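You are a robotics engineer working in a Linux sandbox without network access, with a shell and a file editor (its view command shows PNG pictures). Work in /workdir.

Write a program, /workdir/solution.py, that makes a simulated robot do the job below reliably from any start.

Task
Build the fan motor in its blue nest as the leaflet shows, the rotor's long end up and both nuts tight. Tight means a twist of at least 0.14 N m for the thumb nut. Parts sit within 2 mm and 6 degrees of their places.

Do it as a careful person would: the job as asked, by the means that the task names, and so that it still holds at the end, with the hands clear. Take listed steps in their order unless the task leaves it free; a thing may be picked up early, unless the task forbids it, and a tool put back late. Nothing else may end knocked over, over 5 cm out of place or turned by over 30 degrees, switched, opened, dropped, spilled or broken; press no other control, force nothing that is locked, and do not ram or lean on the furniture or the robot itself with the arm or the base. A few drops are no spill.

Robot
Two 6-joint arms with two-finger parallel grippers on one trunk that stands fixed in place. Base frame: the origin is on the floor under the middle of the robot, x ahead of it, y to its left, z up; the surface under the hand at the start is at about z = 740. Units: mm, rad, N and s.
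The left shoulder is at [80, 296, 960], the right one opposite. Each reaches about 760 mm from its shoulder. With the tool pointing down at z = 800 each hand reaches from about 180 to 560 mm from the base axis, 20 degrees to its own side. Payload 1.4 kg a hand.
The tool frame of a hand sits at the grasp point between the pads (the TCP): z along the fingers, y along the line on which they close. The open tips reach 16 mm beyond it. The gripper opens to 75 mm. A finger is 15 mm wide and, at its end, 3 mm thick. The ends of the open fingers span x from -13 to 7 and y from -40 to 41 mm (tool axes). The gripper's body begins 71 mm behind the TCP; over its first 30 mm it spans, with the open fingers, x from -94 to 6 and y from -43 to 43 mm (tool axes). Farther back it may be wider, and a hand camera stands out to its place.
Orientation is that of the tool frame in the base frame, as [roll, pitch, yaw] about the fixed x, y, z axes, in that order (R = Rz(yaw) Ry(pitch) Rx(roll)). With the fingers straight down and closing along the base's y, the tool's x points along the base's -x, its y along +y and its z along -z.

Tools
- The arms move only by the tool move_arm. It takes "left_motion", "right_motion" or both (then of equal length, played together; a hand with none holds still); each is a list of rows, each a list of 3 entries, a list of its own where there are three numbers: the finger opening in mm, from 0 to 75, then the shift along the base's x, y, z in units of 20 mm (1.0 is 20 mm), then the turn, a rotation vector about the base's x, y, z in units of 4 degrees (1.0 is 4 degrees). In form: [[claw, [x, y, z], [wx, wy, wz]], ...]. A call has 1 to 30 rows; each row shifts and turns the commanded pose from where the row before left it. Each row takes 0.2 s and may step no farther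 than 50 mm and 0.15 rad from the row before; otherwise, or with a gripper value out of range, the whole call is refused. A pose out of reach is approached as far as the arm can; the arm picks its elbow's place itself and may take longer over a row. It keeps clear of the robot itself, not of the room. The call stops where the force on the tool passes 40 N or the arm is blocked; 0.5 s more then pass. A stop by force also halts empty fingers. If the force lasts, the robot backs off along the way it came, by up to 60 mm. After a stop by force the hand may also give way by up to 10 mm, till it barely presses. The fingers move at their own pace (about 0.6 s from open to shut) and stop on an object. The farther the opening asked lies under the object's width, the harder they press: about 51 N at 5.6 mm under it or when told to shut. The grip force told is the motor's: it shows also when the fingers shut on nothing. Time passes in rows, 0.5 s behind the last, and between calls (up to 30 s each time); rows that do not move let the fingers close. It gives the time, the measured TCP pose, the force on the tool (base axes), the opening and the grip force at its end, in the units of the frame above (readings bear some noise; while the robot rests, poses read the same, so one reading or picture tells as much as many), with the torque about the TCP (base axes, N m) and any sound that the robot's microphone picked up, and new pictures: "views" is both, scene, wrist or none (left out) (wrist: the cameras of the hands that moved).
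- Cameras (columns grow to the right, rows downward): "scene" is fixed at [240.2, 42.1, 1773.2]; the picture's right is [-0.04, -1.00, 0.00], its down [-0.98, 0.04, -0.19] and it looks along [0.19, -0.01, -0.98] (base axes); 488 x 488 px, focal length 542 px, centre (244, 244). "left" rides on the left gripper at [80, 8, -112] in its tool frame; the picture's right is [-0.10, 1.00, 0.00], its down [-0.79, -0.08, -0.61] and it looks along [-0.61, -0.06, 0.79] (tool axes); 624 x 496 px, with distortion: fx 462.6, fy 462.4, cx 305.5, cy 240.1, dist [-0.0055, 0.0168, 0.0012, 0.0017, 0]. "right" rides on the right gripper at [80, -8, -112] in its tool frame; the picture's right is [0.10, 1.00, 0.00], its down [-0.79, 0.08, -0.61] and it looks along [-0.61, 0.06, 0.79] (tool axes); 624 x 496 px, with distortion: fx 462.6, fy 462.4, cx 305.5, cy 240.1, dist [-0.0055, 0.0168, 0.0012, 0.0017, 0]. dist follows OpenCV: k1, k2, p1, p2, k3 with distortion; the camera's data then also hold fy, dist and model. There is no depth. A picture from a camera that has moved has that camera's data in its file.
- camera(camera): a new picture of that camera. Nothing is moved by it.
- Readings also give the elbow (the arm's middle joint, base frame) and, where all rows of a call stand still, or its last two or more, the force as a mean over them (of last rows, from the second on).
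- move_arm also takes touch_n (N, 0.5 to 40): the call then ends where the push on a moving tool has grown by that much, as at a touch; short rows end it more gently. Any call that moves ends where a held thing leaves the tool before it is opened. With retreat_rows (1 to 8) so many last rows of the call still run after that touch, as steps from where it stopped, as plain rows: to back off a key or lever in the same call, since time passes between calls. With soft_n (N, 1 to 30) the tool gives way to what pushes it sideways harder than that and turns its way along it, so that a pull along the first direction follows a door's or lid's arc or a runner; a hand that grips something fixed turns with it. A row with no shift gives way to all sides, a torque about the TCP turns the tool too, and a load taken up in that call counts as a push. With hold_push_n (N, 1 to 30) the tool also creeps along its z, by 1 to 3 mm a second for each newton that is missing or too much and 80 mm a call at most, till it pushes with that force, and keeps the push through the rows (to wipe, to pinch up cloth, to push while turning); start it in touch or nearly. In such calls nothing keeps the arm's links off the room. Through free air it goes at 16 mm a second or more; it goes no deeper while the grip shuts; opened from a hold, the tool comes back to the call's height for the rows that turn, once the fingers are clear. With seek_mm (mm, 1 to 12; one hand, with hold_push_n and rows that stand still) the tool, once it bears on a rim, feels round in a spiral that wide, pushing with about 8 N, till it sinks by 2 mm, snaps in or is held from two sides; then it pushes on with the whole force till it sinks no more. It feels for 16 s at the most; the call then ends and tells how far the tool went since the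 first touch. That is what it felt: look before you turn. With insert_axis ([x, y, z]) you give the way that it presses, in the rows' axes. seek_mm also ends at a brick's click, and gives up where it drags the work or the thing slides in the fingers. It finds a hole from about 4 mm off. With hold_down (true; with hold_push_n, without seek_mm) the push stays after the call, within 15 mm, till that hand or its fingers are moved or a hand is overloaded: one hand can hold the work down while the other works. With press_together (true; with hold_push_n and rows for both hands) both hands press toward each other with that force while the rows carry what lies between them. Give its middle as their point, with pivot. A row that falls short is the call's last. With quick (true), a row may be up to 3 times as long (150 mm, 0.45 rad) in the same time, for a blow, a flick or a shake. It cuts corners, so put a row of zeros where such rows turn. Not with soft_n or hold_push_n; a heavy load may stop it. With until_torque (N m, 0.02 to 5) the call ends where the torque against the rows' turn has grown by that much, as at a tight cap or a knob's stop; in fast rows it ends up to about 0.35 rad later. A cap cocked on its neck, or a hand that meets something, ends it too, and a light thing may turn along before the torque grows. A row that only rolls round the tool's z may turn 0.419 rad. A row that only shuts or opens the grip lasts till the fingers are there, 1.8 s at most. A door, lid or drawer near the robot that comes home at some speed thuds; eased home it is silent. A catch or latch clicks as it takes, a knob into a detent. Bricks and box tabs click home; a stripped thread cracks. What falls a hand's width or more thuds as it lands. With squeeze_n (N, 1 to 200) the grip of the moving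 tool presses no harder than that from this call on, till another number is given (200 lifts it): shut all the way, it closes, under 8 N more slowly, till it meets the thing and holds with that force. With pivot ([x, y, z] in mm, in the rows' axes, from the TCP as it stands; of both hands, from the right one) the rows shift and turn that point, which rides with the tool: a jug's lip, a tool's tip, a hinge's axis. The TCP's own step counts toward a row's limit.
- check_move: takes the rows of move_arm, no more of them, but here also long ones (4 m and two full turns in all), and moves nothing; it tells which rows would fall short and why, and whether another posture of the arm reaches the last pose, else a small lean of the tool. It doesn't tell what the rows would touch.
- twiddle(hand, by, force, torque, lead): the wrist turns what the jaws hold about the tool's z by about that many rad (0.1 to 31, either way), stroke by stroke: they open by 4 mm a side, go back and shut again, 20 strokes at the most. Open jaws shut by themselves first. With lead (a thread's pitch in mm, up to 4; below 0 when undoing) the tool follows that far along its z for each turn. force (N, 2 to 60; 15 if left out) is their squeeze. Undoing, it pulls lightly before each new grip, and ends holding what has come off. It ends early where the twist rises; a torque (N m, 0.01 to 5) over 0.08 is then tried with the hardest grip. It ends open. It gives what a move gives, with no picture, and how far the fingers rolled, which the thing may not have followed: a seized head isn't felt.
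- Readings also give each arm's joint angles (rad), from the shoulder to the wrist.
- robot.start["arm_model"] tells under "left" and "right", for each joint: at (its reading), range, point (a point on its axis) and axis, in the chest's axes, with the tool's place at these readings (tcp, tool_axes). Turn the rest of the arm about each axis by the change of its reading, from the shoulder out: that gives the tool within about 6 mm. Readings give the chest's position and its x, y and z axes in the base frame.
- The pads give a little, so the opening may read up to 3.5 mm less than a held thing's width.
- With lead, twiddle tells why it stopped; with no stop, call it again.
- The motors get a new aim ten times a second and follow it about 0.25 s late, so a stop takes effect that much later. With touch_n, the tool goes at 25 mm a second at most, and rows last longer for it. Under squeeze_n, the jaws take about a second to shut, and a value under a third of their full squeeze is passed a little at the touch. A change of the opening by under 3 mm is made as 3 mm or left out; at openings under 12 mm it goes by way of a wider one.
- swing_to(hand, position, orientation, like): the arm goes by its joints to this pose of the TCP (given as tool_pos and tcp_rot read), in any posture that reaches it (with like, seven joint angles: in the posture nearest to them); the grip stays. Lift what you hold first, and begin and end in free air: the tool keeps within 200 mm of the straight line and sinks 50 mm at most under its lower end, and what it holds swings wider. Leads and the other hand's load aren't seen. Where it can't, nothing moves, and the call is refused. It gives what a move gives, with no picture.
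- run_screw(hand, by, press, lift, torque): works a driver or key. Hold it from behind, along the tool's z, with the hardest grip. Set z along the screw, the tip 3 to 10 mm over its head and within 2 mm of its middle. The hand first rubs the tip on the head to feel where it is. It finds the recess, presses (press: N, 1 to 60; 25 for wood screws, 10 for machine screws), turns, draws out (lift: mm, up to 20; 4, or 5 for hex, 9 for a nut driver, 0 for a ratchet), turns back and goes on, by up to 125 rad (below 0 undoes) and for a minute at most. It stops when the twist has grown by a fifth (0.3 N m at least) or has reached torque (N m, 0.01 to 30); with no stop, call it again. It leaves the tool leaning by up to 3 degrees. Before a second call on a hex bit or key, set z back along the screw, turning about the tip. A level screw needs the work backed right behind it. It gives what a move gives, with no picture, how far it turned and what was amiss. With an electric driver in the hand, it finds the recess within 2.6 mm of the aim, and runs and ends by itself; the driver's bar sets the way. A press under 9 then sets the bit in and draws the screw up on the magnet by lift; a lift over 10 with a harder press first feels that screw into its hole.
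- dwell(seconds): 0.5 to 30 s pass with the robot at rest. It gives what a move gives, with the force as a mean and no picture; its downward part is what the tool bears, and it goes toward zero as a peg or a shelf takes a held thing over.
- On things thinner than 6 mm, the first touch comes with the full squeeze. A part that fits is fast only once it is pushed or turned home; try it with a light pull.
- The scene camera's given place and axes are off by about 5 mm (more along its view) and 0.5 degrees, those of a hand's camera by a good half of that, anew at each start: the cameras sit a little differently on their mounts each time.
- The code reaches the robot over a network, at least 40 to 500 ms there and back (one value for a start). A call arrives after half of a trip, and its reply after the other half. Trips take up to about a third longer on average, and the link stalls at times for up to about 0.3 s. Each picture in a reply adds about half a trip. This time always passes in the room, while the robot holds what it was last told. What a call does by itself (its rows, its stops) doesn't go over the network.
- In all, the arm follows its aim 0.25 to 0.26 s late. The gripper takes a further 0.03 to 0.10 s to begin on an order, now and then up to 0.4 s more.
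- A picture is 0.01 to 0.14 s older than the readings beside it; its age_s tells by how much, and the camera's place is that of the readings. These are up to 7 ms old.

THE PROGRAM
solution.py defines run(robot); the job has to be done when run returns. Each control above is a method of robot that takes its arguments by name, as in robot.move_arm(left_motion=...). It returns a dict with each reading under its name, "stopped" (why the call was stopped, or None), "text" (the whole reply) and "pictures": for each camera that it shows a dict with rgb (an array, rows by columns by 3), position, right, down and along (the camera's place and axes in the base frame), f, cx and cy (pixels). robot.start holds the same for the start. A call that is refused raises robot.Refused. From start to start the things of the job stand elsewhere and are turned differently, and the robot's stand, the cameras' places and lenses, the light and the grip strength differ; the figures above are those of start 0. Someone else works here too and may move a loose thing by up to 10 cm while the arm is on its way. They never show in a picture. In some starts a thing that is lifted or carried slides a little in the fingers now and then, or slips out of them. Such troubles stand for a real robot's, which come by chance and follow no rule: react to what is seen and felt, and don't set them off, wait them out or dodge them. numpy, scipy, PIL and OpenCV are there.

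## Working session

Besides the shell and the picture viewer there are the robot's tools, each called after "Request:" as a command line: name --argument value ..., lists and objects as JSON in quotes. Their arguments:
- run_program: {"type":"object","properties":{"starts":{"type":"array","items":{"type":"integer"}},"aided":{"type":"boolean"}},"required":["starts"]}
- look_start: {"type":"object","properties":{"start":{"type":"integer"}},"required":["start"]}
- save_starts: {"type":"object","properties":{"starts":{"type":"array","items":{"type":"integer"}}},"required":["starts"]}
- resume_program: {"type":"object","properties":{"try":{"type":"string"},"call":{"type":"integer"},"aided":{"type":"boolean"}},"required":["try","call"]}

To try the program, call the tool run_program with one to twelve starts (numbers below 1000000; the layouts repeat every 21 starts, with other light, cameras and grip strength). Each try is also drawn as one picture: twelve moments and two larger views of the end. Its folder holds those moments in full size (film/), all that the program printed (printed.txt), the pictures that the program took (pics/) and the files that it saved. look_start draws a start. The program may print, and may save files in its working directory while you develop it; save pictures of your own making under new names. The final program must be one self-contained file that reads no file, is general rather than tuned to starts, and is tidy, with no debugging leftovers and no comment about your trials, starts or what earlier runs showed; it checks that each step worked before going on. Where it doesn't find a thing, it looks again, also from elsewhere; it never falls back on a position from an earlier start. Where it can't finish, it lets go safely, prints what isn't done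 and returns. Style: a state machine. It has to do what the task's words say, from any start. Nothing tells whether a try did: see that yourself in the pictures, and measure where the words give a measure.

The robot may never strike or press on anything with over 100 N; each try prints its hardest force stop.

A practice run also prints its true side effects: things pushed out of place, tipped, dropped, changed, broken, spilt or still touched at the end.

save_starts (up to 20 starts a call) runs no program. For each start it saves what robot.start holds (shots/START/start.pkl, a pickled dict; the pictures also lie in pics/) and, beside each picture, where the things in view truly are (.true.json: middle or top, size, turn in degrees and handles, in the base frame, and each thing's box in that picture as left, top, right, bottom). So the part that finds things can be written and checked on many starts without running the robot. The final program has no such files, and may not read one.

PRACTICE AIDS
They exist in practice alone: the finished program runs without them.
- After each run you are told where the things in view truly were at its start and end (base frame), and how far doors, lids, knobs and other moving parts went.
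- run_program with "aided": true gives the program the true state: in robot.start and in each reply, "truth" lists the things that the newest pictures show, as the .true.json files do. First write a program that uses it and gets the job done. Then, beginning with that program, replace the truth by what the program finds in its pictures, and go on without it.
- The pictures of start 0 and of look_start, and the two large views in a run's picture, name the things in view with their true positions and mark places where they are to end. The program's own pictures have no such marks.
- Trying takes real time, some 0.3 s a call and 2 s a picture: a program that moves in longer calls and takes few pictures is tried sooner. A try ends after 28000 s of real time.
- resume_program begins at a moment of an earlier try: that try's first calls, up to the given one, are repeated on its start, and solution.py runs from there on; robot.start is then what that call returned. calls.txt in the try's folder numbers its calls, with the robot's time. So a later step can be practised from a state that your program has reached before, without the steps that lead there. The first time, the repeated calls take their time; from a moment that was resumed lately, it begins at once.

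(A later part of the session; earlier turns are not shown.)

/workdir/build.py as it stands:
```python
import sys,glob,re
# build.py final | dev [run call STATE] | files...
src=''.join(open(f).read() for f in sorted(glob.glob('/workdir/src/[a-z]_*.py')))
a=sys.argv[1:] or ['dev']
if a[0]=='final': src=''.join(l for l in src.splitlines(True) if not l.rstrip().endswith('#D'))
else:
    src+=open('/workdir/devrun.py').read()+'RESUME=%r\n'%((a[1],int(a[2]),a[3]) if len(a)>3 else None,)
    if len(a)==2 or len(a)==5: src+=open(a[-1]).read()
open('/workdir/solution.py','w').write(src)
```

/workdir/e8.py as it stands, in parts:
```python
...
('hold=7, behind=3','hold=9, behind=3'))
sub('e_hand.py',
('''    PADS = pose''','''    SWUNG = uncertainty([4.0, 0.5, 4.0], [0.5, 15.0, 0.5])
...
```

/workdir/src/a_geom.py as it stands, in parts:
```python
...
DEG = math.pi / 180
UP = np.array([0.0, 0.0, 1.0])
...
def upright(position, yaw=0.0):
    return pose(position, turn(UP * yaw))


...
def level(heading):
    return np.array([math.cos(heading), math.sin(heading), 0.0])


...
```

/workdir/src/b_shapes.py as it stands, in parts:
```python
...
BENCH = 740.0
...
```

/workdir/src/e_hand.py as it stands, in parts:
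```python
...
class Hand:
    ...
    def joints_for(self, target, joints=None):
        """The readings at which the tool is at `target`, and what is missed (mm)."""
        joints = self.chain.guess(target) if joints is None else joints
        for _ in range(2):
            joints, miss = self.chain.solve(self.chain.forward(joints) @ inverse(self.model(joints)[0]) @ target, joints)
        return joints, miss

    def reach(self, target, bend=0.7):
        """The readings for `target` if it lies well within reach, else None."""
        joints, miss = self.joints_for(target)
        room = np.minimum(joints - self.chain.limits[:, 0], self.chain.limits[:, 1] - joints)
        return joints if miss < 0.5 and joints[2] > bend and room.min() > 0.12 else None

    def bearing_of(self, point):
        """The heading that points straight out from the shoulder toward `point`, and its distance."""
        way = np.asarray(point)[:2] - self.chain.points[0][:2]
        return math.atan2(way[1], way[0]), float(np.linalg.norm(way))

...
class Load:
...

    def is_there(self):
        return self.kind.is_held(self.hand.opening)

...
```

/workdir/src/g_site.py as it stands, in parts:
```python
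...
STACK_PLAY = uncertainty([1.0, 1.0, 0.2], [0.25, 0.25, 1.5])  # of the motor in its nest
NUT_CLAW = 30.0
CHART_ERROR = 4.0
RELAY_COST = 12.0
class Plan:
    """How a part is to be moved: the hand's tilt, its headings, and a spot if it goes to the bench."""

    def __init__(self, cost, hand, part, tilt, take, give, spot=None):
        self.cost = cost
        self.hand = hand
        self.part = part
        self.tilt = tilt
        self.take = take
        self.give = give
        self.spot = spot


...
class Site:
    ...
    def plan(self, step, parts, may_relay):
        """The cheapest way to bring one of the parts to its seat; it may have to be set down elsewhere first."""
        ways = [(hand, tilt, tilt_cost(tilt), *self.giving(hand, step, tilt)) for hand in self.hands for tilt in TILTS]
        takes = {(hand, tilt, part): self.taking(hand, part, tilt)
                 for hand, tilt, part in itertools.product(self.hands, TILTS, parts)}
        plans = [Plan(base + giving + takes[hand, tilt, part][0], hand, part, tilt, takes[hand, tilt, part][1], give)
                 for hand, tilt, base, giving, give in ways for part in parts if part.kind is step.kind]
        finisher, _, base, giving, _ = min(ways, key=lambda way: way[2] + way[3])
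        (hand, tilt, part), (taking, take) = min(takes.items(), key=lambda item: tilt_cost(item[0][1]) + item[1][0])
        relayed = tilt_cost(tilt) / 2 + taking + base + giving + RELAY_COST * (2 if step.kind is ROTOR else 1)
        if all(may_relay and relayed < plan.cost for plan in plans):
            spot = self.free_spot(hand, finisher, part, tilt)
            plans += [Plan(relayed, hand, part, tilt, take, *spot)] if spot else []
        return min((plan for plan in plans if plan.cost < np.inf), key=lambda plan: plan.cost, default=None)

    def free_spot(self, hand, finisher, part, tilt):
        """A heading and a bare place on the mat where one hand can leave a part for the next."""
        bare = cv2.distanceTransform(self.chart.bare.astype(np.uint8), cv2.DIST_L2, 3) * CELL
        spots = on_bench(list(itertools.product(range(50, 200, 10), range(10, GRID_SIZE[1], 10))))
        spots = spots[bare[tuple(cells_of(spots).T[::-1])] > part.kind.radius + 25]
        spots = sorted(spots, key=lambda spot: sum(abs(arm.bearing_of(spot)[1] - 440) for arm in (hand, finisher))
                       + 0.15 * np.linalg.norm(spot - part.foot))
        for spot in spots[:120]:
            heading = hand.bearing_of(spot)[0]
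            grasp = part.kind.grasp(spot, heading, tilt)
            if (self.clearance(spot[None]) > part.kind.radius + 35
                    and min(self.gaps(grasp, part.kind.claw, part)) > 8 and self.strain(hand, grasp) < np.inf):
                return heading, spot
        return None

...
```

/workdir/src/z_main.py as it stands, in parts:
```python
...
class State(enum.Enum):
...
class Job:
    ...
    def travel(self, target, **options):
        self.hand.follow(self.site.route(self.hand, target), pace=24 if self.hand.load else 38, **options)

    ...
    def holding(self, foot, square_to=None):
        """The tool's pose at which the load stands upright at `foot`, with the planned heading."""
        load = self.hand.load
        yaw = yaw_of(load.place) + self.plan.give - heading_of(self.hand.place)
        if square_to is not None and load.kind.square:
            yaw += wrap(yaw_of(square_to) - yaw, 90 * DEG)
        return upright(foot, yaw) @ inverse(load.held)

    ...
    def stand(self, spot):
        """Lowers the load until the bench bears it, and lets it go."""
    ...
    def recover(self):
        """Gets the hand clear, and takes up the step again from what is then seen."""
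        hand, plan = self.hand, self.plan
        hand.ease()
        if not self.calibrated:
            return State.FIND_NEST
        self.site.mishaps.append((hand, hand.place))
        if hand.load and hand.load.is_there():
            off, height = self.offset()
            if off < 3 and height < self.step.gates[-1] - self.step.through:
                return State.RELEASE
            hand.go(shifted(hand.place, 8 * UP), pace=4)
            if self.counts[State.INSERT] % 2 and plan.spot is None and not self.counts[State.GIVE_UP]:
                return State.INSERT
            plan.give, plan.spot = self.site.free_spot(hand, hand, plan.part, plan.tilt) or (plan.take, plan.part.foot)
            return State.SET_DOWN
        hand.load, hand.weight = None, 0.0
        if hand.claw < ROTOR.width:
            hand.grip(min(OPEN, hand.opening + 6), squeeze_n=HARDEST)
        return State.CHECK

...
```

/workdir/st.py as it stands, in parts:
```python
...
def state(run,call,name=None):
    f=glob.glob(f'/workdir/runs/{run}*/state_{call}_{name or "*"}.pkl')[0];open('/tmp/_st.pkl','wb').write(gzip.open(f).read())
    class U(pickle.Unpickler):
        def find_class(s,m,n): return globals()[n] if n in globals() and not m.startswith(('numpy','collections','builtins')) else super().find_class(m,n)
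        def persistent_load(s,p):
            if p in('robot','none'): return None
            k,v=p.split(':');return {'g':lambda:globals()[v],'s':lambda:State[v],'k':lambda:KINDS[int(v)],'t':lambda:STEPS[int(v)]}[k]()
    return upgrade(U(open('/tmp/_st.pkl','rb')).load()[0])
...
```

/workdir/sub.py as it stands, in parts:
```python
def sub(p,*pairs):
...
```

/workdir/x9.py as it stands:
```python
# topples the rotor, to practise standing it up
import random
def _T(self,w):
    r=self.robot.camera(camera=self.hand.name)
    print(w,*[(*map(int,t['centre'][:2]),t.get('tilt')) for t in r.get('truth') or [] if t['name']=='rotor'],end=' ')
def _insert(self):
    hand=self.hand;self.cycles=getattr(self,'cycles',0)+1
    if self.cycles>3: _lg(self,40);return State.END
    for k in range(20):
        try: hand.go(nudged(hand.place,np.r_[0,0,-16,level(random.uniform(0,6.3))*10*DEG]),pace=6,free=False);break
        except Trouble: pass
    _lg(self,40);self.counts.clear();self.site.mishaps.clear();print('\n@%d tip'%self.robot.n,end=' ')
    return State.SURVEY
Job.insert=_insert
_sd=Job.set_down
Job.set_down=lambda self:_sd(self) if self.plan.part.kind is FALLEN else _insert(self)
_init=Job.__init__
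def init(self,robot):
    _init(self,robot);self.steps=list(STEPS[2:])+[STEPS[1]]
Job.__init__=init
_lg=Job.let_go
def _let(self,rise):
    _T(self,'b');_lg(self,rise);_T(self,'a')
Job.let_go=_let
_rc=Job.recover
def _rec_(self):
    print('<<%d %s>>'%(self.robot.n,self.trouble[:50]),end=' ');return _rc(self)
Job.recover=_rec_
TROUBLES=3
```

```bash
cd /workdir && cat st.py dev.py | head -60; sed -n 185,234p src/b_shapes.py
```

```text
from dev import *
import gzip
exec(open('/workdir/devrun.py').read().split('def enter')[0].replace('def trace','def trace_').replace('def record','def record_'))
def state(run,call,name=None):
    f=glob.glob(f'/workdir/runs/{run}*/state_{call}_{name or "*"}.pkl')[0];open('/tmp/_st.pkl','wb').write(gzip.open(f).read())
    class U(pickle.Unpickler):
        def find_class(s,m,n): return globals()[n] if n in globals() and not m.startswith(('numpy','collections','builtins')) else super().find_class(m,n)
        def persistent_load(s,p):
            if p in('robot','none'): return None
            k,v=p.split(':');return {'g':lambda:globals()[v],'s':lambda:State[v],'k':lambda:KINDS[int(v)],'t':lambda:STEPS[int(v)]}[k]()
    return upgrade(U(open('/tmp/_st.pkl','rb')).load()[0])
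def views(run,first,last,job):
    """Views (with believed camera) of the calls first..last"""
    from pp import pics
    P=[p for p in pics(run) if 'scene' not in p];R=[r for r in records(run) if r['what']=='move' and first<r['n']<=last and r['options'].get('views')];out=[]
    M=[(p,np.array(json.load(open(p[:-4]+'.json'))['position'])) for p in P]
    for r in R:
        h=job.hands[r['hand']=='right'];eye=apply(r['read'],h.mount[:3,3])
        c=[(np.linalg.norm(m-eye),p) for p,m in M if r['hand'] in p and abs(json.load(open(p[:-4]+'.json')).get('time_s',r['time'])-r['time'])<1]
        v=View(load_pic(min(c)[1]));v.camera=r['tool']@h.mount;v.body=(gripper_shape(r['opening'],h.side),r['tool']);v.file=min(c)[1];out.append(v)
    return out
import pickle, json, sys, glob, os
for f in sorted(glob.glob('/workdir/src/[a-z]_*.py')): exec(compile(open(f).read(),f,'exec'))
np.set_printoptions(precision=2,suppress=True,linewidth=200)
def load_pic(path):
    d=json.load(open(path[:-4]+'.json')); d['rgb']=cv2.imread(path)[:,:,::-1]; return d
def draw(view,bodies,others=(),box=None,sc=3,gam=0.8,flip=True):
    im=(255*(view.rgb/255)**gam).astype(np.uint8)[:,:,::-1]
    pts=[]
    for i,(s,p) in enumerate(bodies):
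        l,n,c=view.edges(s,p,[b for j,b in enumerate(bodies) if j!=i]+list(others))
        if len(l)==0: continue
        px=view.project(apply(p,l)); o,w=view.match(px,n,c,0.8); pts.append(np.c_[px,w])
    pts=np.vstack(pts) if pts else np.zeros((0,3))
    if box is None:
        box=[*np.maximum(pts[:,:2].min(0)-15,0).astype(int),*np.minimum(pts[:,:2].max(0)+15,view.size).astype(int)] if len(pts) else [0,0,*view.size]
    x0,y0,x1,y1=box
    c=cv2.resize(im[y0:y1,x0:x1],None,fx=sc,fy=sc,interpolation=cv2.INTER_CUBIC)
    for u,v,w in pts:
        cv2.circle(c,(int(((u-x0+.5)*sc-.5)*16),int(((v-y0+.5)*sc-.5)*16)),int(16*(1.0 if sc>2 else 0.7)),(0,255,255) if w>0.25 else (0,0,255),-1,cv2.LINE_AA,4)
    return c[::-1,::-1].copy() if flip else c
def sheet(ims,out,W=1800):
    rows=[];cur=[];w=0
    for i in ims:
        if w+i.shape[1]>W and cur: rows.append(cur);cur=[];w=0
        cur.append(i);w+=i.shape[1]+2
    rows.append(cur);R=[]
    for r in rows:
        H=max(i.shape[0] for i in r);R.append(np.hstack([np.pad(i,((0,H-i.shape[0]+2),(0,2),(0,0))) for i in r]))
    W=max(r.shape[1] for r in R)
    cv2.imwrite(out,np.vstack([np.pad(r,((0,0),(0,W-r.shape[1]),(0,0))) for r in R]))
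def dims_fit(make,D,free,data,spreads=(2,1.5,1,1,0.8,0.8),prior=0.7,verbose=True):
    """data: list of [view,place,cov,prior_place,others]; joint fit of dimensions and poses"""
    D=dict(D);D0=dict(D)
    for sp in spreads:
        S=make(D);n=len(free);H=np.eye(n)/prior**2*0.05;g=np.zeros(n);back=[]
        Sd=[make({**D,k:D[k]+1e-3}) for k in free]
        for d in data:
            v,place,cov,pp,oth=d
            eye=apply(inverse(place),v.eye);rows=S.edges(eye)
    return shape


NEST = nest_shape()
REAR = rear_shape()


class Kind:
    """A kind of part.

    Finding it: seen from above at the height `face`, each of its `signs` (colour, inner radius, outer
    radius, share) is a ring of which at least that share has the colour.
    Holding it: the fingers' lowest corners lie `hold` above its foot and `behind` short of its axis.
    A part that is not round can be taken only at headings that lie `facets` apart.
    """

    def __init__(self, name, shape, height, radius, face, signs, width, hold, behind, weight, facets=0.0):
        self.name = name
        self.shape = shape
        self.height = height
        self.radius = radius
        self.face = face
        self.signs = signs
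        self.width = width
        self.hold = hold
        self.behind = behind
        self.weight = weight
        self.facets = facets
        self.square = facets == 90 * DEG
        self.claw = min(75.0, width + 20.0, 2.5 * width)
        self.bounds = Shape([Prism(radius, (0, face + 1)), Prism(width / 2, (0, height))])

    def grasp(self, foot, heading, tilt):
        axes = tool_axes(heading, tilt)
        corner = foot + self.hold * UP - self.behind * level(heading)
        return pose(corner - axes @ [FINGER_FRONT, 0, FINGER_END], axes)

    def is_held(self, opening):
        return -4.5 < opening - self.width < 3

    def release_claw(self):
        return min(75.0, self.width + (6 if self.height < 20 else 16))

    def turns(self, foot):
        return [upright(foot, yaw * DEG) for yaw in (range(0, 90, 6) if self.square else [0])]

    def underside(self):
        return np.array([[0, 0, 0], *(self.radius * level(angle) for angle in np.arange(0, 6, 0.5))])
```

```bash
cd /workdir && cat > t4.py <<'E'
from st import *
for run,c in(('068_start21',53),('068_start33',51)):
    job=state(run,c,'SET_DOWN');h=job.hand
    print(run,job.plan.spot,h.bearing_of(job.plan.spot),h.chain.limits.T)
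    for r in range(240,481,30):
        b=h.bearing_of(job.plan.spot)[0]
        spot=np.r_[h.chain.points[0][:2],BENCH]+r*level(b);out=[]
        for sw in (0,30,60,75,90,110):
            job.plan.give=b+sw*DEG
            j,m=h.joints_for(job.holding(spot+8*UP));out.append((sw,round(j[3],2),round(m,1),h.reach(job.holding(spot+8*UP)) is not None))
        print(r,out)
E
python t4.py | sed 's/np.float64//g'; cat src/f_survey.py
```

```text
068_start21 [440.  80. 740.] (-0.5249099020280059, 439.0034282326278) [[-2.58 -1.54  0.03 -1.54  0.03 -2.06]
 [ 3.02  2.06  3.05  1.54  3.11  2.06]]
240 [(0, (0.95), 0.0, True), (30, (0.91), 0.0, True), (60, (0.81), 0.0, True), (75, (0.75), 0.0, True), (90, (0.69), 0.0, True), (110, (0.6), 0.0, True)]
270 [(0, (1.0), 0.0, True), (30, (0.95), 0.0, True), (60, (0.84), 0.0, True), (75, (0.77), 0.0, True), (90, (0.69), 0.0, True), (110, (0.59), 0.0, True)]
300 [(0, (1.06), 0.0, True), (30, (1.01), 0.0, True), (60, (0.88), 0.0, True), (75, (0.8), 0.0, True), (90, (0.71), 0.0, True), (110, (0.59), 0.0, True)]
330 [(0, (1.13), 0.0, True), (30, (1.07), 0.0, True), (60, (0.93), 0.0, True), (75, (0.84), 0.0, True), (90, (0.74), 0.0, True), (110, (0.61), 0.0, True)]
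360 [(0, (1.22), 0.0, True), (30, (1.15), 0.0, True), (60, (0.99), 0.0, True), (75, (0.89), 0.0, True), (90, (0.78), 0.0, True), (110, (0.64), 0.0, True)]
390 [(0, (1.33), 0.0, True), (30, (1.24), 0.0, True), (60, (1.06), 0.0, True), (75, (0.95), 0.0, True), (90, (0.83), 0.0, True), (110, (0.67), 0.0, True)]
420 [(0, (1.49), 0.0, False), (30, (1.37), 0.0, True), (60, (1.15), 0.0, True), (75, (1.03), 0.0, True), (90, (0.89), 0.0, True), (110, (0.72), 0.0, True)]
450 [(0, (1.39), 59.1, False), (30, (1.54), 48.4, False), (60, (1.27), 0.0, True), (75, (1.12), 0.0, True), (90, (0.97), 0.0, True), (110, (0.78), 0.0, True)]
480 [(0, (1.38), 43.6, False), (30, (1.4), 37.9, False), (60, (1.54), 59.5, False), (75, (1.25), 0.0, True), (90, (1.07), 0.0, True), (110, (0.85), 0.0, True)]
068_start33 [ 500. -300.  740.] (0.0002544971075691797, 440.0600154504746) [[-2.58 -1.54  0.03 -1.54  0.03 -2.06]
 [ 3.02  2.06  3.05  1.54  3.11  2.06]]
240 [(0, (0.91), 0.0, True), (30, (0.88), 0.0, True), (60, (0.81), 0.0, True), (75, (0.75), 0.0, True), (90, (0.69), 0.0, True), (110, (0.61), 0.0, True)]
270 [(0, (0.96), 0.0, True), (30, (0.93), 0.0, True), (60, (0.84), 0.0, True), (75, (0.78), 0.0, True), (90, (0.71), 0.0, True), (110, (0.61), 0.0, True)]
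300 [(0, (1.02), 0.0, True), (30, (0.98), 0.0, True), (60, (0.88), 0.0, True), (75, (0.81), 0.0, True), (90, (0.73), 0.0, True), (110, (0.62), 0.0, True)]
330 [(0, (1.09), 0.0, True), (30, (1.05), 0.0, True), (60, (0.94), 0.0, True), (75, (0.86), 0.0, True), (90, (0.77), 0.0, True), (110, (0.65), 0.0, True)]
360 [(0, (1.17), 0.0, True), (30, (1.13), 0.0, True), (60, (1.0), 0.0, True), (75, (0.92), 0.0, True), (90, (0.82), 0.0, True), (110, (0.68), 0.0, True)]
390 [(0, (1.28), 0.0, True), (30, (1.23), 0.0, True), (60, (1.08), 0.0, True), (75, (0.98), 0.0, True), (90, (0.88), 0.0, True), (110, (0.73), 0.0, True)]
420 [(0, (1.44), 0.0, False), (30, (1.38), 0.0, True), (60, (1.18), 0.0, True), (75, (1.07), 0.0, True), (90, (0.95), 0.0, True), (110, (0.78), 0.0, True)]
450 [(0, (1.38), 45.1, False), (30, (1.54), 62.3, False), (60, (1.33), 0.0, True), (75, (1.18), 0.0, True), (90, (1.03), 0.0, True), (110, (0.85), 0.0, True)]
480 [(0, (1.36), 34.6, False), (30, (1.37), 30.2, False), (60, (1.54), 48.7, False), (75, (1.54), 295.9, False), (90, (1.15), 0.0, True), (110, (0.93), 0.0, True)]


# ---------------------------------------------------------------------------------------------
# Finding things on the bench by their colours
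# ---------------------------------------------------------------------------------------------

CELL = 2.0
GRID_CORNER = np.array([200.0, -640.0])
GRID_SIZE = (310, 660)  # cells along x (columns) and y (rows)


def ramp(values, low, high):
    return np.clip((values - low) / (high - low), 0, 1).astype(np.float32)


def tints(view):
    """For each colour of note, how much each pixel has it; all are judged against the green mat."""
    logs = np.log(view.rgb + 10)
    red, blue, light = logs[..., 0] - logs[..., 1], logs[..., 2] - logs[..., 1], logs.mean(2)
    green = (red < -0.25) & (blue < 0.1)
    if green.sum() < 200:
        raise Trouble("the mat is not in view")
    red, blue, light = (channel - np.median(channel[green]) for channel in (red, blue, light))
    warm = ramp(red, 0.2, 0.36)
    return {"mat": (1 - warm) * ramp(np.abs(blue), 0.34, 0.2),
            "blue": ramp(blue - 0.4 * red, 0.3, 0.42),
            "grey": warm * ramp(red, 0.85, 0.7) * ramp(blue, -0.1, 0.0) * ramp(light, -0.45, -0.2),
            "alloy": warm * ramp(red, 0.85, 0.7) * ramp(blue, 0.11, 0.16) * ramp(light, -0.45, -0.2),
            "brass": warm * ramp(red, 1.05, 0.9) * ramp(blue, 0.05, -0.1),
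            "copper": ramp(red, 0.7, 0.9) * ramp(blue, 0.05, -0.15),
            "red": ramp(red, 0.58, 0.72) * ramp(blue, -0.15, 0.0),
            "dark": ramp(light, -0.25, -0.5)}


def from_above(view, image, height):
    """The image laid out on the grid, right for what lies `height` above the bench."""
    cells = np.array([[CELL, 0, GRID_CORNER[0]], [0, CELL, GRID_CORNER[1]], [0, 0, BENCH + height], [0, 0, 1]])
    lens = np.array([[view.focal[0], 0, view.centre[0]], [0, view.focal[1], view.centre[1]], [0, 0, 1]])
    mapping = lens @ (inverse(view.camera) @ cells)[:3]
    flat = cv2.warpPerspective(image, mapping, GRID_SIZE, flags=cv2.INTER_LINEAR | cv2.WARP_INVERSE_MAP)
    columns, rows = np.meshgrid(*map(np.arange, GRID_SIZE), sparse=True)
    return flat * (mapping[2, 0] * columns + mapping[2, 1] * rows + mapping[2, 2] > 0)


def on_bench(cells):
    """The places of cells that are given as (column, row)."""
    cells = np.asarray(cells, float)
    return np.concatenate([GRID_CORNER + CELL * cells, np.full_like(cells[..., :1], BENCH)], -1)


def cells_of(points):
    return np.rint((points[:, :2] - GRID_CORNER) / CELL).astype(np.int32)


def blue_patch(view):
    """The rough pose of the nest, up to quarter turns, or None if it does not show whole."""
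    blue = (from_above(view, tints(view)["blue"], 12) > 0.5).astype(np.uint8)
    blue = cv2.morphologyEx(cv2.morphologyEx(blue, cv2.MORPH_OPEN, np.ones((2, 2))), cv2.MORPH_CLOSE, np.ones((9, 9)))
    outlines = cv2.findContours(blue, cv2.RETR_EXTERNAL, cv2.CHAIN_APPROX_NONE)[0]
    if not outlines:
        return None
    middle, size, angle = cv2.minAreaRect(max(outlines, key=lambda line: cv2.contourArea(cv2.convexHull(line))))
    whole = 68 < min(size) * CELL and 95 < max(size) * CELL < 190
    return upright(on_bench(middle), angle * DEG) if whole else None


def clear_of_robot(view, body, spheres):
    """1 for the pixels that show neither this gripper nor the other arm."""
    clear = np.ones(view.rgb.shape[:2], np.uint8)
    shape, place = body
    for solid in shape.solids:
        corners = view.project(apply(place, solid.corners))
        cv2.fillConvexPoly(clear, cv2.convexHull(np.clip(corners, -5000, 5000).astype(np.int32)), 0)
    for *centre, radius in spheres:
        depth = apply(inverse(view.camera), centre)[2]
        if depth > radius:
            cv2.circle(clear, tuple(map(int, view.project(centre))), int(view.focal[0] * radius / depth), 0, -1)
    return cv2.erode(clear, np.ones((9, 9))).astype(np.float32)


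def ring_mean(image, inner, outer):
    steps = np.arange(-int(outer / CELL), int(outer / CELL) + 1) * CELL
    radius = np.hypot(*np.meshgrid(steps, steps))
    ring = ((radius >= inner) & (radius <= outer)).astype(np.float32)
    return cv2.filter2D(image, -1, ring / ring.sum(), borderType=cv2.BORDER_CONSTANT)


def likely_places(view, colours, clear, kind):
    """The places on the bench at which the picture has all the signs of a kind, the best first."""
    seen = from_above(view, clear, kind.face)
    score, valid = 0, True
    for colour, inner, outer, share in kind.signs:
        shown = ring_mean(seen, inner, outer)
        mean = ring_mean(from_above(view, colours[colour] * clear, kind.face), inner, outer) / (shown + 1e-3)
        valid = valid & (mean > share) & (shown > (0.45 if colour == "mat" else 0.75))
        score = score + mean * (0.4 if colour == "mat" else 1)
    score, places = (score * valid).astype(np.float32), []
    while score.max() > 0 and len(places) < 5:
        cell = cv2.minMaxLoc(score)[3]
        places.append(on_bench(cell))
        cv2.circle(score, cell, int(1.5 * kind.radius / CELL), 0, -1)
    return places


class Part:
    """A part that stands on the bench; `merit` tells how well it was seen."""

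    def __init__(self, kind, place, merit):
        self.kind = kind
        self.place = place
        self.merit = merit

    @property
    def foot(self):
        return self.place[:3, 3]

    def excludes(self, other):
        if FALLEN in (self.kind, other.kind):
            return self.kind is other.kind
        return np.linalg.norm(other.foot - self.foot) < 0.7 * (self.kind.radius + other.kind.radius) + 4


class Chart:
    """What a round of pictures showed of the bench: the parts, and where else the mat is not bare."""

    CLUTTER_HEIGHT = 22.0
    SPINDLES = Shape([Prism(13, (0, 112)), *(Prism(10, (0, 92), centre) for centre in STUDS)])

    def __init__(self, nest, fixed, kinds):
        self.nest = nest
        self.fixed = fixed
        self.kinds = kinds
        self.parts = []
        self.sights = []
        self.bare = np.zeros(GRID_SIZE[::-1], bool)
        self.room = np.full(GRID_SIZE[::-1], 1000.0)

    def of_kind(self, kind):
        return [part for part in self.parts if part.kind is kind]

    def add(self, view, body, spheres):
        colours, clear = tints(view), clear_of_robot(view, body, spheres)
        seen = from_above(view, clear, 0) > 0.9
        self.bare |= seen & (from_above(view, colours["mat"], 0) > 0.5)
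        self.sights.append((view.eye, seen))
        for kind in self.kinds:
            for foot in likely_places(view, colours, clear, kind):
                taken = [part.foot for part in self.parts if part.kind is not kind and part.kind.square]
                on_stack = hidden(foot[None] + kind.face * UP, view.eye, [(self.SPINDLES, self.nest)])[0]
                if not on_stack and all(np.linalg.norm(foot - other) > 40 for other in [self.nest[:3, 3], *taken]):
                    self.confirm(view, kind, foot, [body, *self.fixed])
        self.map_clutter()

    def confirm(self, view, kind, foot, others):
        start = view.search(kind.shape, kind.turns(foot), 10 if kind is FALLEN else 4, others)[0]
        start[:3, 3] = view.on_level(view.project(start[:3, 3]), BENCH)
        fit = view.fit(kind.shape, start, uncertainty([4, 4, 0.1], [0.1, 0.1, 4 if kind.facets else 0.1]), others)
        if not fit.good(0.68, 50):
            return
        part = Part(kind, fit.place, fit.agreement - np.linalg.norm(foot - view.eye) / 1000)
        rivals = [other for other in self.parts if part.excludes(other)]
        if all(other.merit < part.merit for other in rivals):
            self.parts = [other for other in self.parts if other not in rivals] + [part]

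    def map_clutter(self):
        """Finds what covers the mat without being a known thing, and each cell's distance from it."""
        posts = [(self.nest[:3, 3], 72, 18), (self.nest[:3, 3], 42, 103),
                 *((part.foot, part.kind.radius, part.kind.height) for part in self.parts)]
        ring = np.array([level(angle) for angle in np.arange(0, 2 * math.pi, 0.4)])
        clutter = np.zeros_like(self.bare)
        for eye, seen in self.sights:
            shown = seen.astype(np.uint8)
            for foot, radius, height in posts:
                rim = foot + (radius + 7) * ring
                cast = eye + (rim + height * UP - eye) * (eye[2] - BENCH) / (eye[2] - BENCH - height)
                cv2.fillConvexPoly(shown, cv2.convexHull(cells_of(np.vstack([rim, cast]))), 0)
            clutter |= shown > 0
        clutter = cv2.morphologyEx((clutter & ~self.bare).astype(np.uint8), cv2.MORPH_OPEN, np.ones((4, 4)))
        self.room = cv2.distanceTransform(1 - clutter, cv2.DIST_L2, 3).clip(0, 500) * CELL

    def clearance(self, points, but=None):
        """How far the points keep from everything on the bench outside the nest."""
        columns, rows = np.clip(cells_of(points), 0, np.array(GRID_SIZE) - 1).T
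        heights = points[:, 2] - BENCH
        gap = np.maximum(self.room[rows, columns], heights - self.CLUTTER_HEIGHT).min()
        for part in self.parts:
            if part is not but:
                gap = min(gap, part.kind.bounds.distance(points - part.foot))
        return gap
```

```bash
cd /workdir && cat sub.py && grep -n "def heading_of" -A8 src/a_geom.py && grep -n "def tool_axes" -A8 src/a_geom.py && grep -n "def lean_of" -A4 src/a_geom.py && grep -n "\.spot" src/*.py x*.py | cut -c1-170
```

```text
def sub(p,*pairs):
    p='/workdir/src/'+p;s=open(p).read()
    for a,b in pairs:
        if isinstance(a,tuple):
            i=s.index(a[0]);assert s.count(a[0])==1,(p,a[0],s.count(a[0]));j=s.index(a[1],i+1) if a[1] else len(s);s=s[:i]+b+s[j:]
        else:
            assert s.count(a)==1,(p,a,s.count(a))
            s=s.replace(a,b)
    open(p,'w').write(s)
89:def heading_of(tool):
90-    return math.atan2(-tool[0, 1], tool[1, 1])
91-
92-
93-def tool_axes(heading, tilt):
94-    """Fingers down, closing level, their tips swung out by `tilt` toward `heading`."""
95-    return turn(UP * heading) @ turn([0, -tilt, 0]) @ np.diag([-1.0, 1.0, -1.0])
96-
97-
93:def tool_axes(heading, tilt):
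94-    """Fingers down, closing level, their tips swung out by `tilt` toward `heading`."""
95-    return turn(UP * heading) @ turn([0, -tilt, 0]) @ np.diag([-1.0, 1.0, -1.0])
96-
97-
98-# ---------------------------------------------------------------------------------------------
99-# Shapes: solids that hide things, and edges to be found in pictures
100-# ---------------------------------------------------------------------------------------------
101-
73:def lean_of(t):
74-    return math.acos(np.clip(t[2, 2], -1, 1))
75-
76-
77-def wrap(angle, period=2 * math.pi):
src/g_site.py:27:        self.spot = spot
src/z_main.py:177:        trace("  plan", p.hand.name, round(p.cost, 1), p.part.foot, np.array([p.tilt, p.take, p.give]) / DEG, p.spot)  #D
src/z_main.py:222:        return State.INSERT if plan.spot is None else State.SET_DOWN
src/z_main.py:260:        self.travel(self.holding(self.plan.spot + 25 * UP))
src/z_main.py:261:        self.stand(self.plan.spot)
src/z_main.py:592:            if self.counts[State.INSERT] % 2 and plan.spot is None and not self.counts[State.GIVE_UP]:
src/z_main.py:594:            plan.give, plan.spot = self.site.free_spot(hand, hand, plan.part, plan.tilt) or (plan.take, plan.part.foot)
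x6.py:5:    route=site.route(hand,self.in_line(site.top()+HOVER+3) if self.plan.spot is None else self.holding(self.plan.spot+25*UP))
```

```bash
cd /workdir && cat > e10.py <<'E'
from sub import sub
sub('e_hand.py',
('''    def is_there(self):
''','''    @property
    def tilt(self):
        """Of the hand, when the part is upright."""
        return math.atan2(-self.held[0, 2], -self.held[2, 2])

    def is_there(self):
'''))
sub('g_site.py',
('''the hand's tilt, its headings, and a spot if it goes to the bench."""''','''the hand's tilt and headings, and the `heir` that is to take it over."""'''),
('give, spot=None):','give=None, heir=None):'),
('        self.spot = spot\n','        self.heir = heir\n'),
('        finisher, _, base, giving, _ =','        heir, _, base, giving, _ ='),
(('''        if all(may_relay and relayed''','        return min((plan for'),'''        if all(may_relay and relayed < plan.cost for plan in plans) and self.free_spot(hand, heir, part, tilt):
            plans.append(Plan(relayed, hand, part, tilt, take, heir=heir))
'''),
('def free_spot(self, hand, finisher, part, tilt):','def free_spot(self, hand, heir, part, tilt):'),
('''        spots = sorted(spots, key=lambda spot: sum(abs(arm.bearing_of(spot)[1] - 440) for arm in (hand, finisher))
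                       + 0.15 * np.linalg.norm(spot - part.foot))
''','''        spots = [spot for spot in spots if hand.bearing_of(spot)[1] < HANDY + 4 * tilt / DEG]
        spots.sort(key=lambda spot: sum(abs(arm.bearing_of(spot)[1] - HANDY) for arm in (hand, heir))
                   + 0.15 * np.linalg.norm(spot - part.foot))
'''),
('NUT_CLAW = 30.0\n','HANDY = 440.0  # a hand works best this far from its shoulder\nNUT_CLAW = 30.0\n'))
sub('z_main.py',
('np.array([p.tilt, p.take, p.give]) / DEG, p.spot)','np.array([p.tilt, p.take, p.give or 0]) / DEG, p.heir and p.heir.name)'),
('return State.INSERT if plan.spot is None else State.SET_DOWN','return State.SET_DOWN if plan.heir else State.INSERT'),
('''        self.travel(self.holding(self.plan.spot + 25 * UP))
        self.stand(self.plan.spot)
''','''        hand, plan = self.hand, self.plan
        found = self.site.free_spot(hand, plan.heir or hand, plan.part, hand.load.tilt)
        plan.give, spot = found or (plan.take, plan.part.foot)
        self.travel(self.holding(spot + 25 * UP))
        self.stand(spot)
'''),
('''            if self.counts[State.INSERT] % 2 and plan.spot is None and not self.counts[State.GIVE_UP]:
                return State.INSERT
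            plan.give, plan.spot = self.site.free_spot(hand, hand, plan.part, plan.tilt) or (plan.take, plan.part.foot)
            return State.SET_DOWN
''','''            once_more = self.counts[State.INSERT] % 2 and not plan.heir and not self.counts[State.GIVE_UP]
            return State.INSERT if once_more else State.SET_DOWN
'''))
E
python e10.py && python build.py dev x9.py && sed -i 's/self.cycles>3/self.cycles>2/' x9.py && python build.py dev x9.py
```

```text
(no output)
```

Request:
run_program --starts '[21,33,27,28]' --aided true

```text
start 21: the program ran to its end; ended at 412 s after 200 calls; force stops 0; side effects: none; picture: runs/069_start21/film.png
truly, at the start (base frame, mm): ball bearing middle [375.0, 290.0, 743.0], turned 59.0 degrees; ball bearing middle [471.0, 242.0, 743.0], turned 153.0 degrees; wound stator middle [564.0, 305.0, 758.0], turned -24.0 degrees; rotor middle [667.0, 159.0, 786.0], turned -28.0 degrees; front motor bracket middle [454.0, -231.0, 752.0], turned 71.0 degrees; thumb nut middle [640.0, 85.0, 746.0], turned -143.0 degrees; thumb nut middle [513.0, -36.0, 746.0], turned 20.0 degrees; rear motor bracket middle [535.0, 90.0, 783.0], turned -90.0 degrees
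truly, at the end (base frame, mm): ball bearing middle [375.0, 290.0, 743.0], turned 59.0 degrees; rotor middle [426.0, 507.0, 786.0], turned 45.0 degrees; front motor bracket middle [454.0, -231.0, 752.0], turned 71.0 degrees; thumb nut middle [640.0, 85.0, 746.0], turned -143.0 degrees; thumb nut middle [513.0, -36.0, 746.0], turned 20.0 degrees; rear motor bracket middle [535.0, 90.0, 783.0], turned -90.0 degrees

@34 tip b (427, 389, 6) a (376, 405, 90) <<83 the rotor does not sit well in the fingers>> b (470, 478, 52) a (454, 470, 90) b (431, 410, 1) a (432, 410, 0) 
@153 tip b (427, 507, 1) a (426, 507, 0)

start 33: the program ran to its end; ended at 424 s after 177 calls; force stops 0; side effects: none; picture: runs/069_start33/film.png
truly, at the start (base frame, mm): ball bearing middle [523.0, -116.0, 743.0], turned -78.0 degrees; ball bearing middle [310.0, 13.0, 743.0], turned 24.0 degrees; wound stator middle [588.0, 111.0, 758.0], turned 162.0 degrees; rotor middle [507.0, -344.0, 786.0], turned 135.0 degrees; front motor bracket middle [355.0, -60.0, 752.0], turned -50.0 degrees; thumb nut middle [404.0, 43.0, 746.0], turned 129.0 degrees; thumb nut middle [380.0, -211.0, 746.0], turned 22.0 degrees; rear motor bracket middle [535.0, -10.0, 783.0], turned -90.0 degrees
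truly, at the end (base frame, mm): ball bearing middle [523.0, -116.0, 743.0], turned -78.0 degrees; ball bearing middle [310.0, 13.0, 743.0], turned 24.0 degrees; wound stator middle [588.0, 111.0, 758.0], turned 162.0 degrees; rotor middle [478.0, -178.0, 786.0], turned 150.0 degrees; front motor bracket middle [355.0, -60.0, 752.0], turned -50.0 degrees; thumb nut middle [404.0, 43.0, 746.0], turned 129.0 degrees; thumb nut middle [380.0, -211.0, 746.0], turned 22.0 degrees; rear motor bracket middle [535.0, -10.0, 783.0], turned -90.0 degrees; motor leaflet middle [780.0, -1.0, 873.0], turned -83.0 degrees

@31 tip b (502, -257, 0) a (502, -257, 0) 
@78 tip <<85 the fallen rotor is no longer where it was>> <<113 the fingers missed the rotor>> <<124 the fallen rotor is no longer where it was>> b (481, -177, 1) a (480, -177, 0)

start 27: the program ran to its end; ended at 331 s after 90 calls; force stops 0; side effects: none; picture: runs/069_start27/film.png
truly, at the start (base frame, mm): ball bearing middle [424.0, -34.0, 743.0], turned -44.0 degrees; ball bearing middle [519.0, 102.0, 743.0], turned 67.0 degrees; wound stator middle [565.0, 215.0, 758.0], turned -113.0 degrees; rotor middle [461.0, 23.0, 786.0], turned -98.0 degrees; front motor bracket middle [548.0, -287.0, 752.0], turned -144.0 degrees; thumb nut middle [431.0, 91.0, 746.0], turned -148.0 degrees; thumb nut middle [600.0, 130.0, 746.0], turned 106.0 degrees; rear motor bracket middle [585.0, -10.0, 783.0], turned -90.0 degrees
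truly, at the end (base frame, mm): ball bearing middle [424.0, -34.0, 743.0], turned -44.0 degrees; ball bearing middle [519.0, 102.0, 743.0], turned 67.0 degrees; wound stator middle [565.0, 215.0, 758.0], turned -113.0 degrees; rotor middle [477.0, 62.0, 758.0], turned -22.0 degrees; front motor bracket middle [548.0, -287.0, 752.0], turned -144.0 degrees; thumb nut middle [431.0, 91.0, 746.0], turned -148.0 degrees; thumb nut middle [600.0, 130.0, 746.0], turned 106.0 degrees; rear motor bracket middle [585.0, -10.0, 783.0], turned -90.0 degrees

@31 tip <<53 the fallen rotor is no longer where it was>> <<70 no hand can bring the rotor to its place>> <<79 the fallen rotor is no longer where it was>> Not done: rotor, upper bearing, front bracket, first nut, second nut, stator. Last trouble: no hand can bring the rotor to its place.
<<88 no hand can bring the rotor to its place>>

start 28: the program ran to its end; ended at 327 s after 130 calls; force stops 0; side effects: none; picture: runs/069_start28/film.png
truly, at the start (base frame, mm): ball bearing middle [628.0, -36.0, 743.0], turned 79.0 degrees; ball bearing middle [508.0, 285.0, 743.0], turned 90.0 degrees; wound stator middle [552.0, 144.0, 758.0], turned 84.0 degrees; rotor middle [653.0, -165.0, 786.0], turned -140.0 degrees; front motor bracket middle [458.0, -261.0, 752.0], turned 138.0 degrees; thumb nut middle [485.0, 122.0, 746.0], turned -124.0 degrees; thumb nut middle [435.0, -109.0, 746.0], turned 109.0 degrees; rear motor bracket middle [535.0, -10.0, 783.0], turned -90.0 degrees
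truly, at the end (base frame, mm): ball bearing middle [628.0, -36.0, 743.0], turned 79.0 degrees; ball bearing middle [508.0, 285.0, 743.0], turned 90.0 degrees; wound stator middle [552.0, 144.0, 758.0], turned 84.0 degrees; rotor middle [514.0, -444.0, 786.0], turned -59.0 degrees; front motor bracket middle [458.0, -261.0, 752.0], turned 138.0 degrees; thumb nut middle [485.0, 122.0, 746.0], turned -124.0 degrees; thumb nut middle [435.0, -109.0, 746.0], turned 109.0 degrees; rear motor bracket middle [535.0, -10.0, 783.0], turned -90.0 degrees
<<33 a pose is out of the right arm's reach>> b (523, -344, 0) a (523, -344, 0) 
@82 tip b (516, -445, 1) a (516, -445, 0)
```

```bash
cd /workdir && python build.py dev
```

```text
(no output)
```

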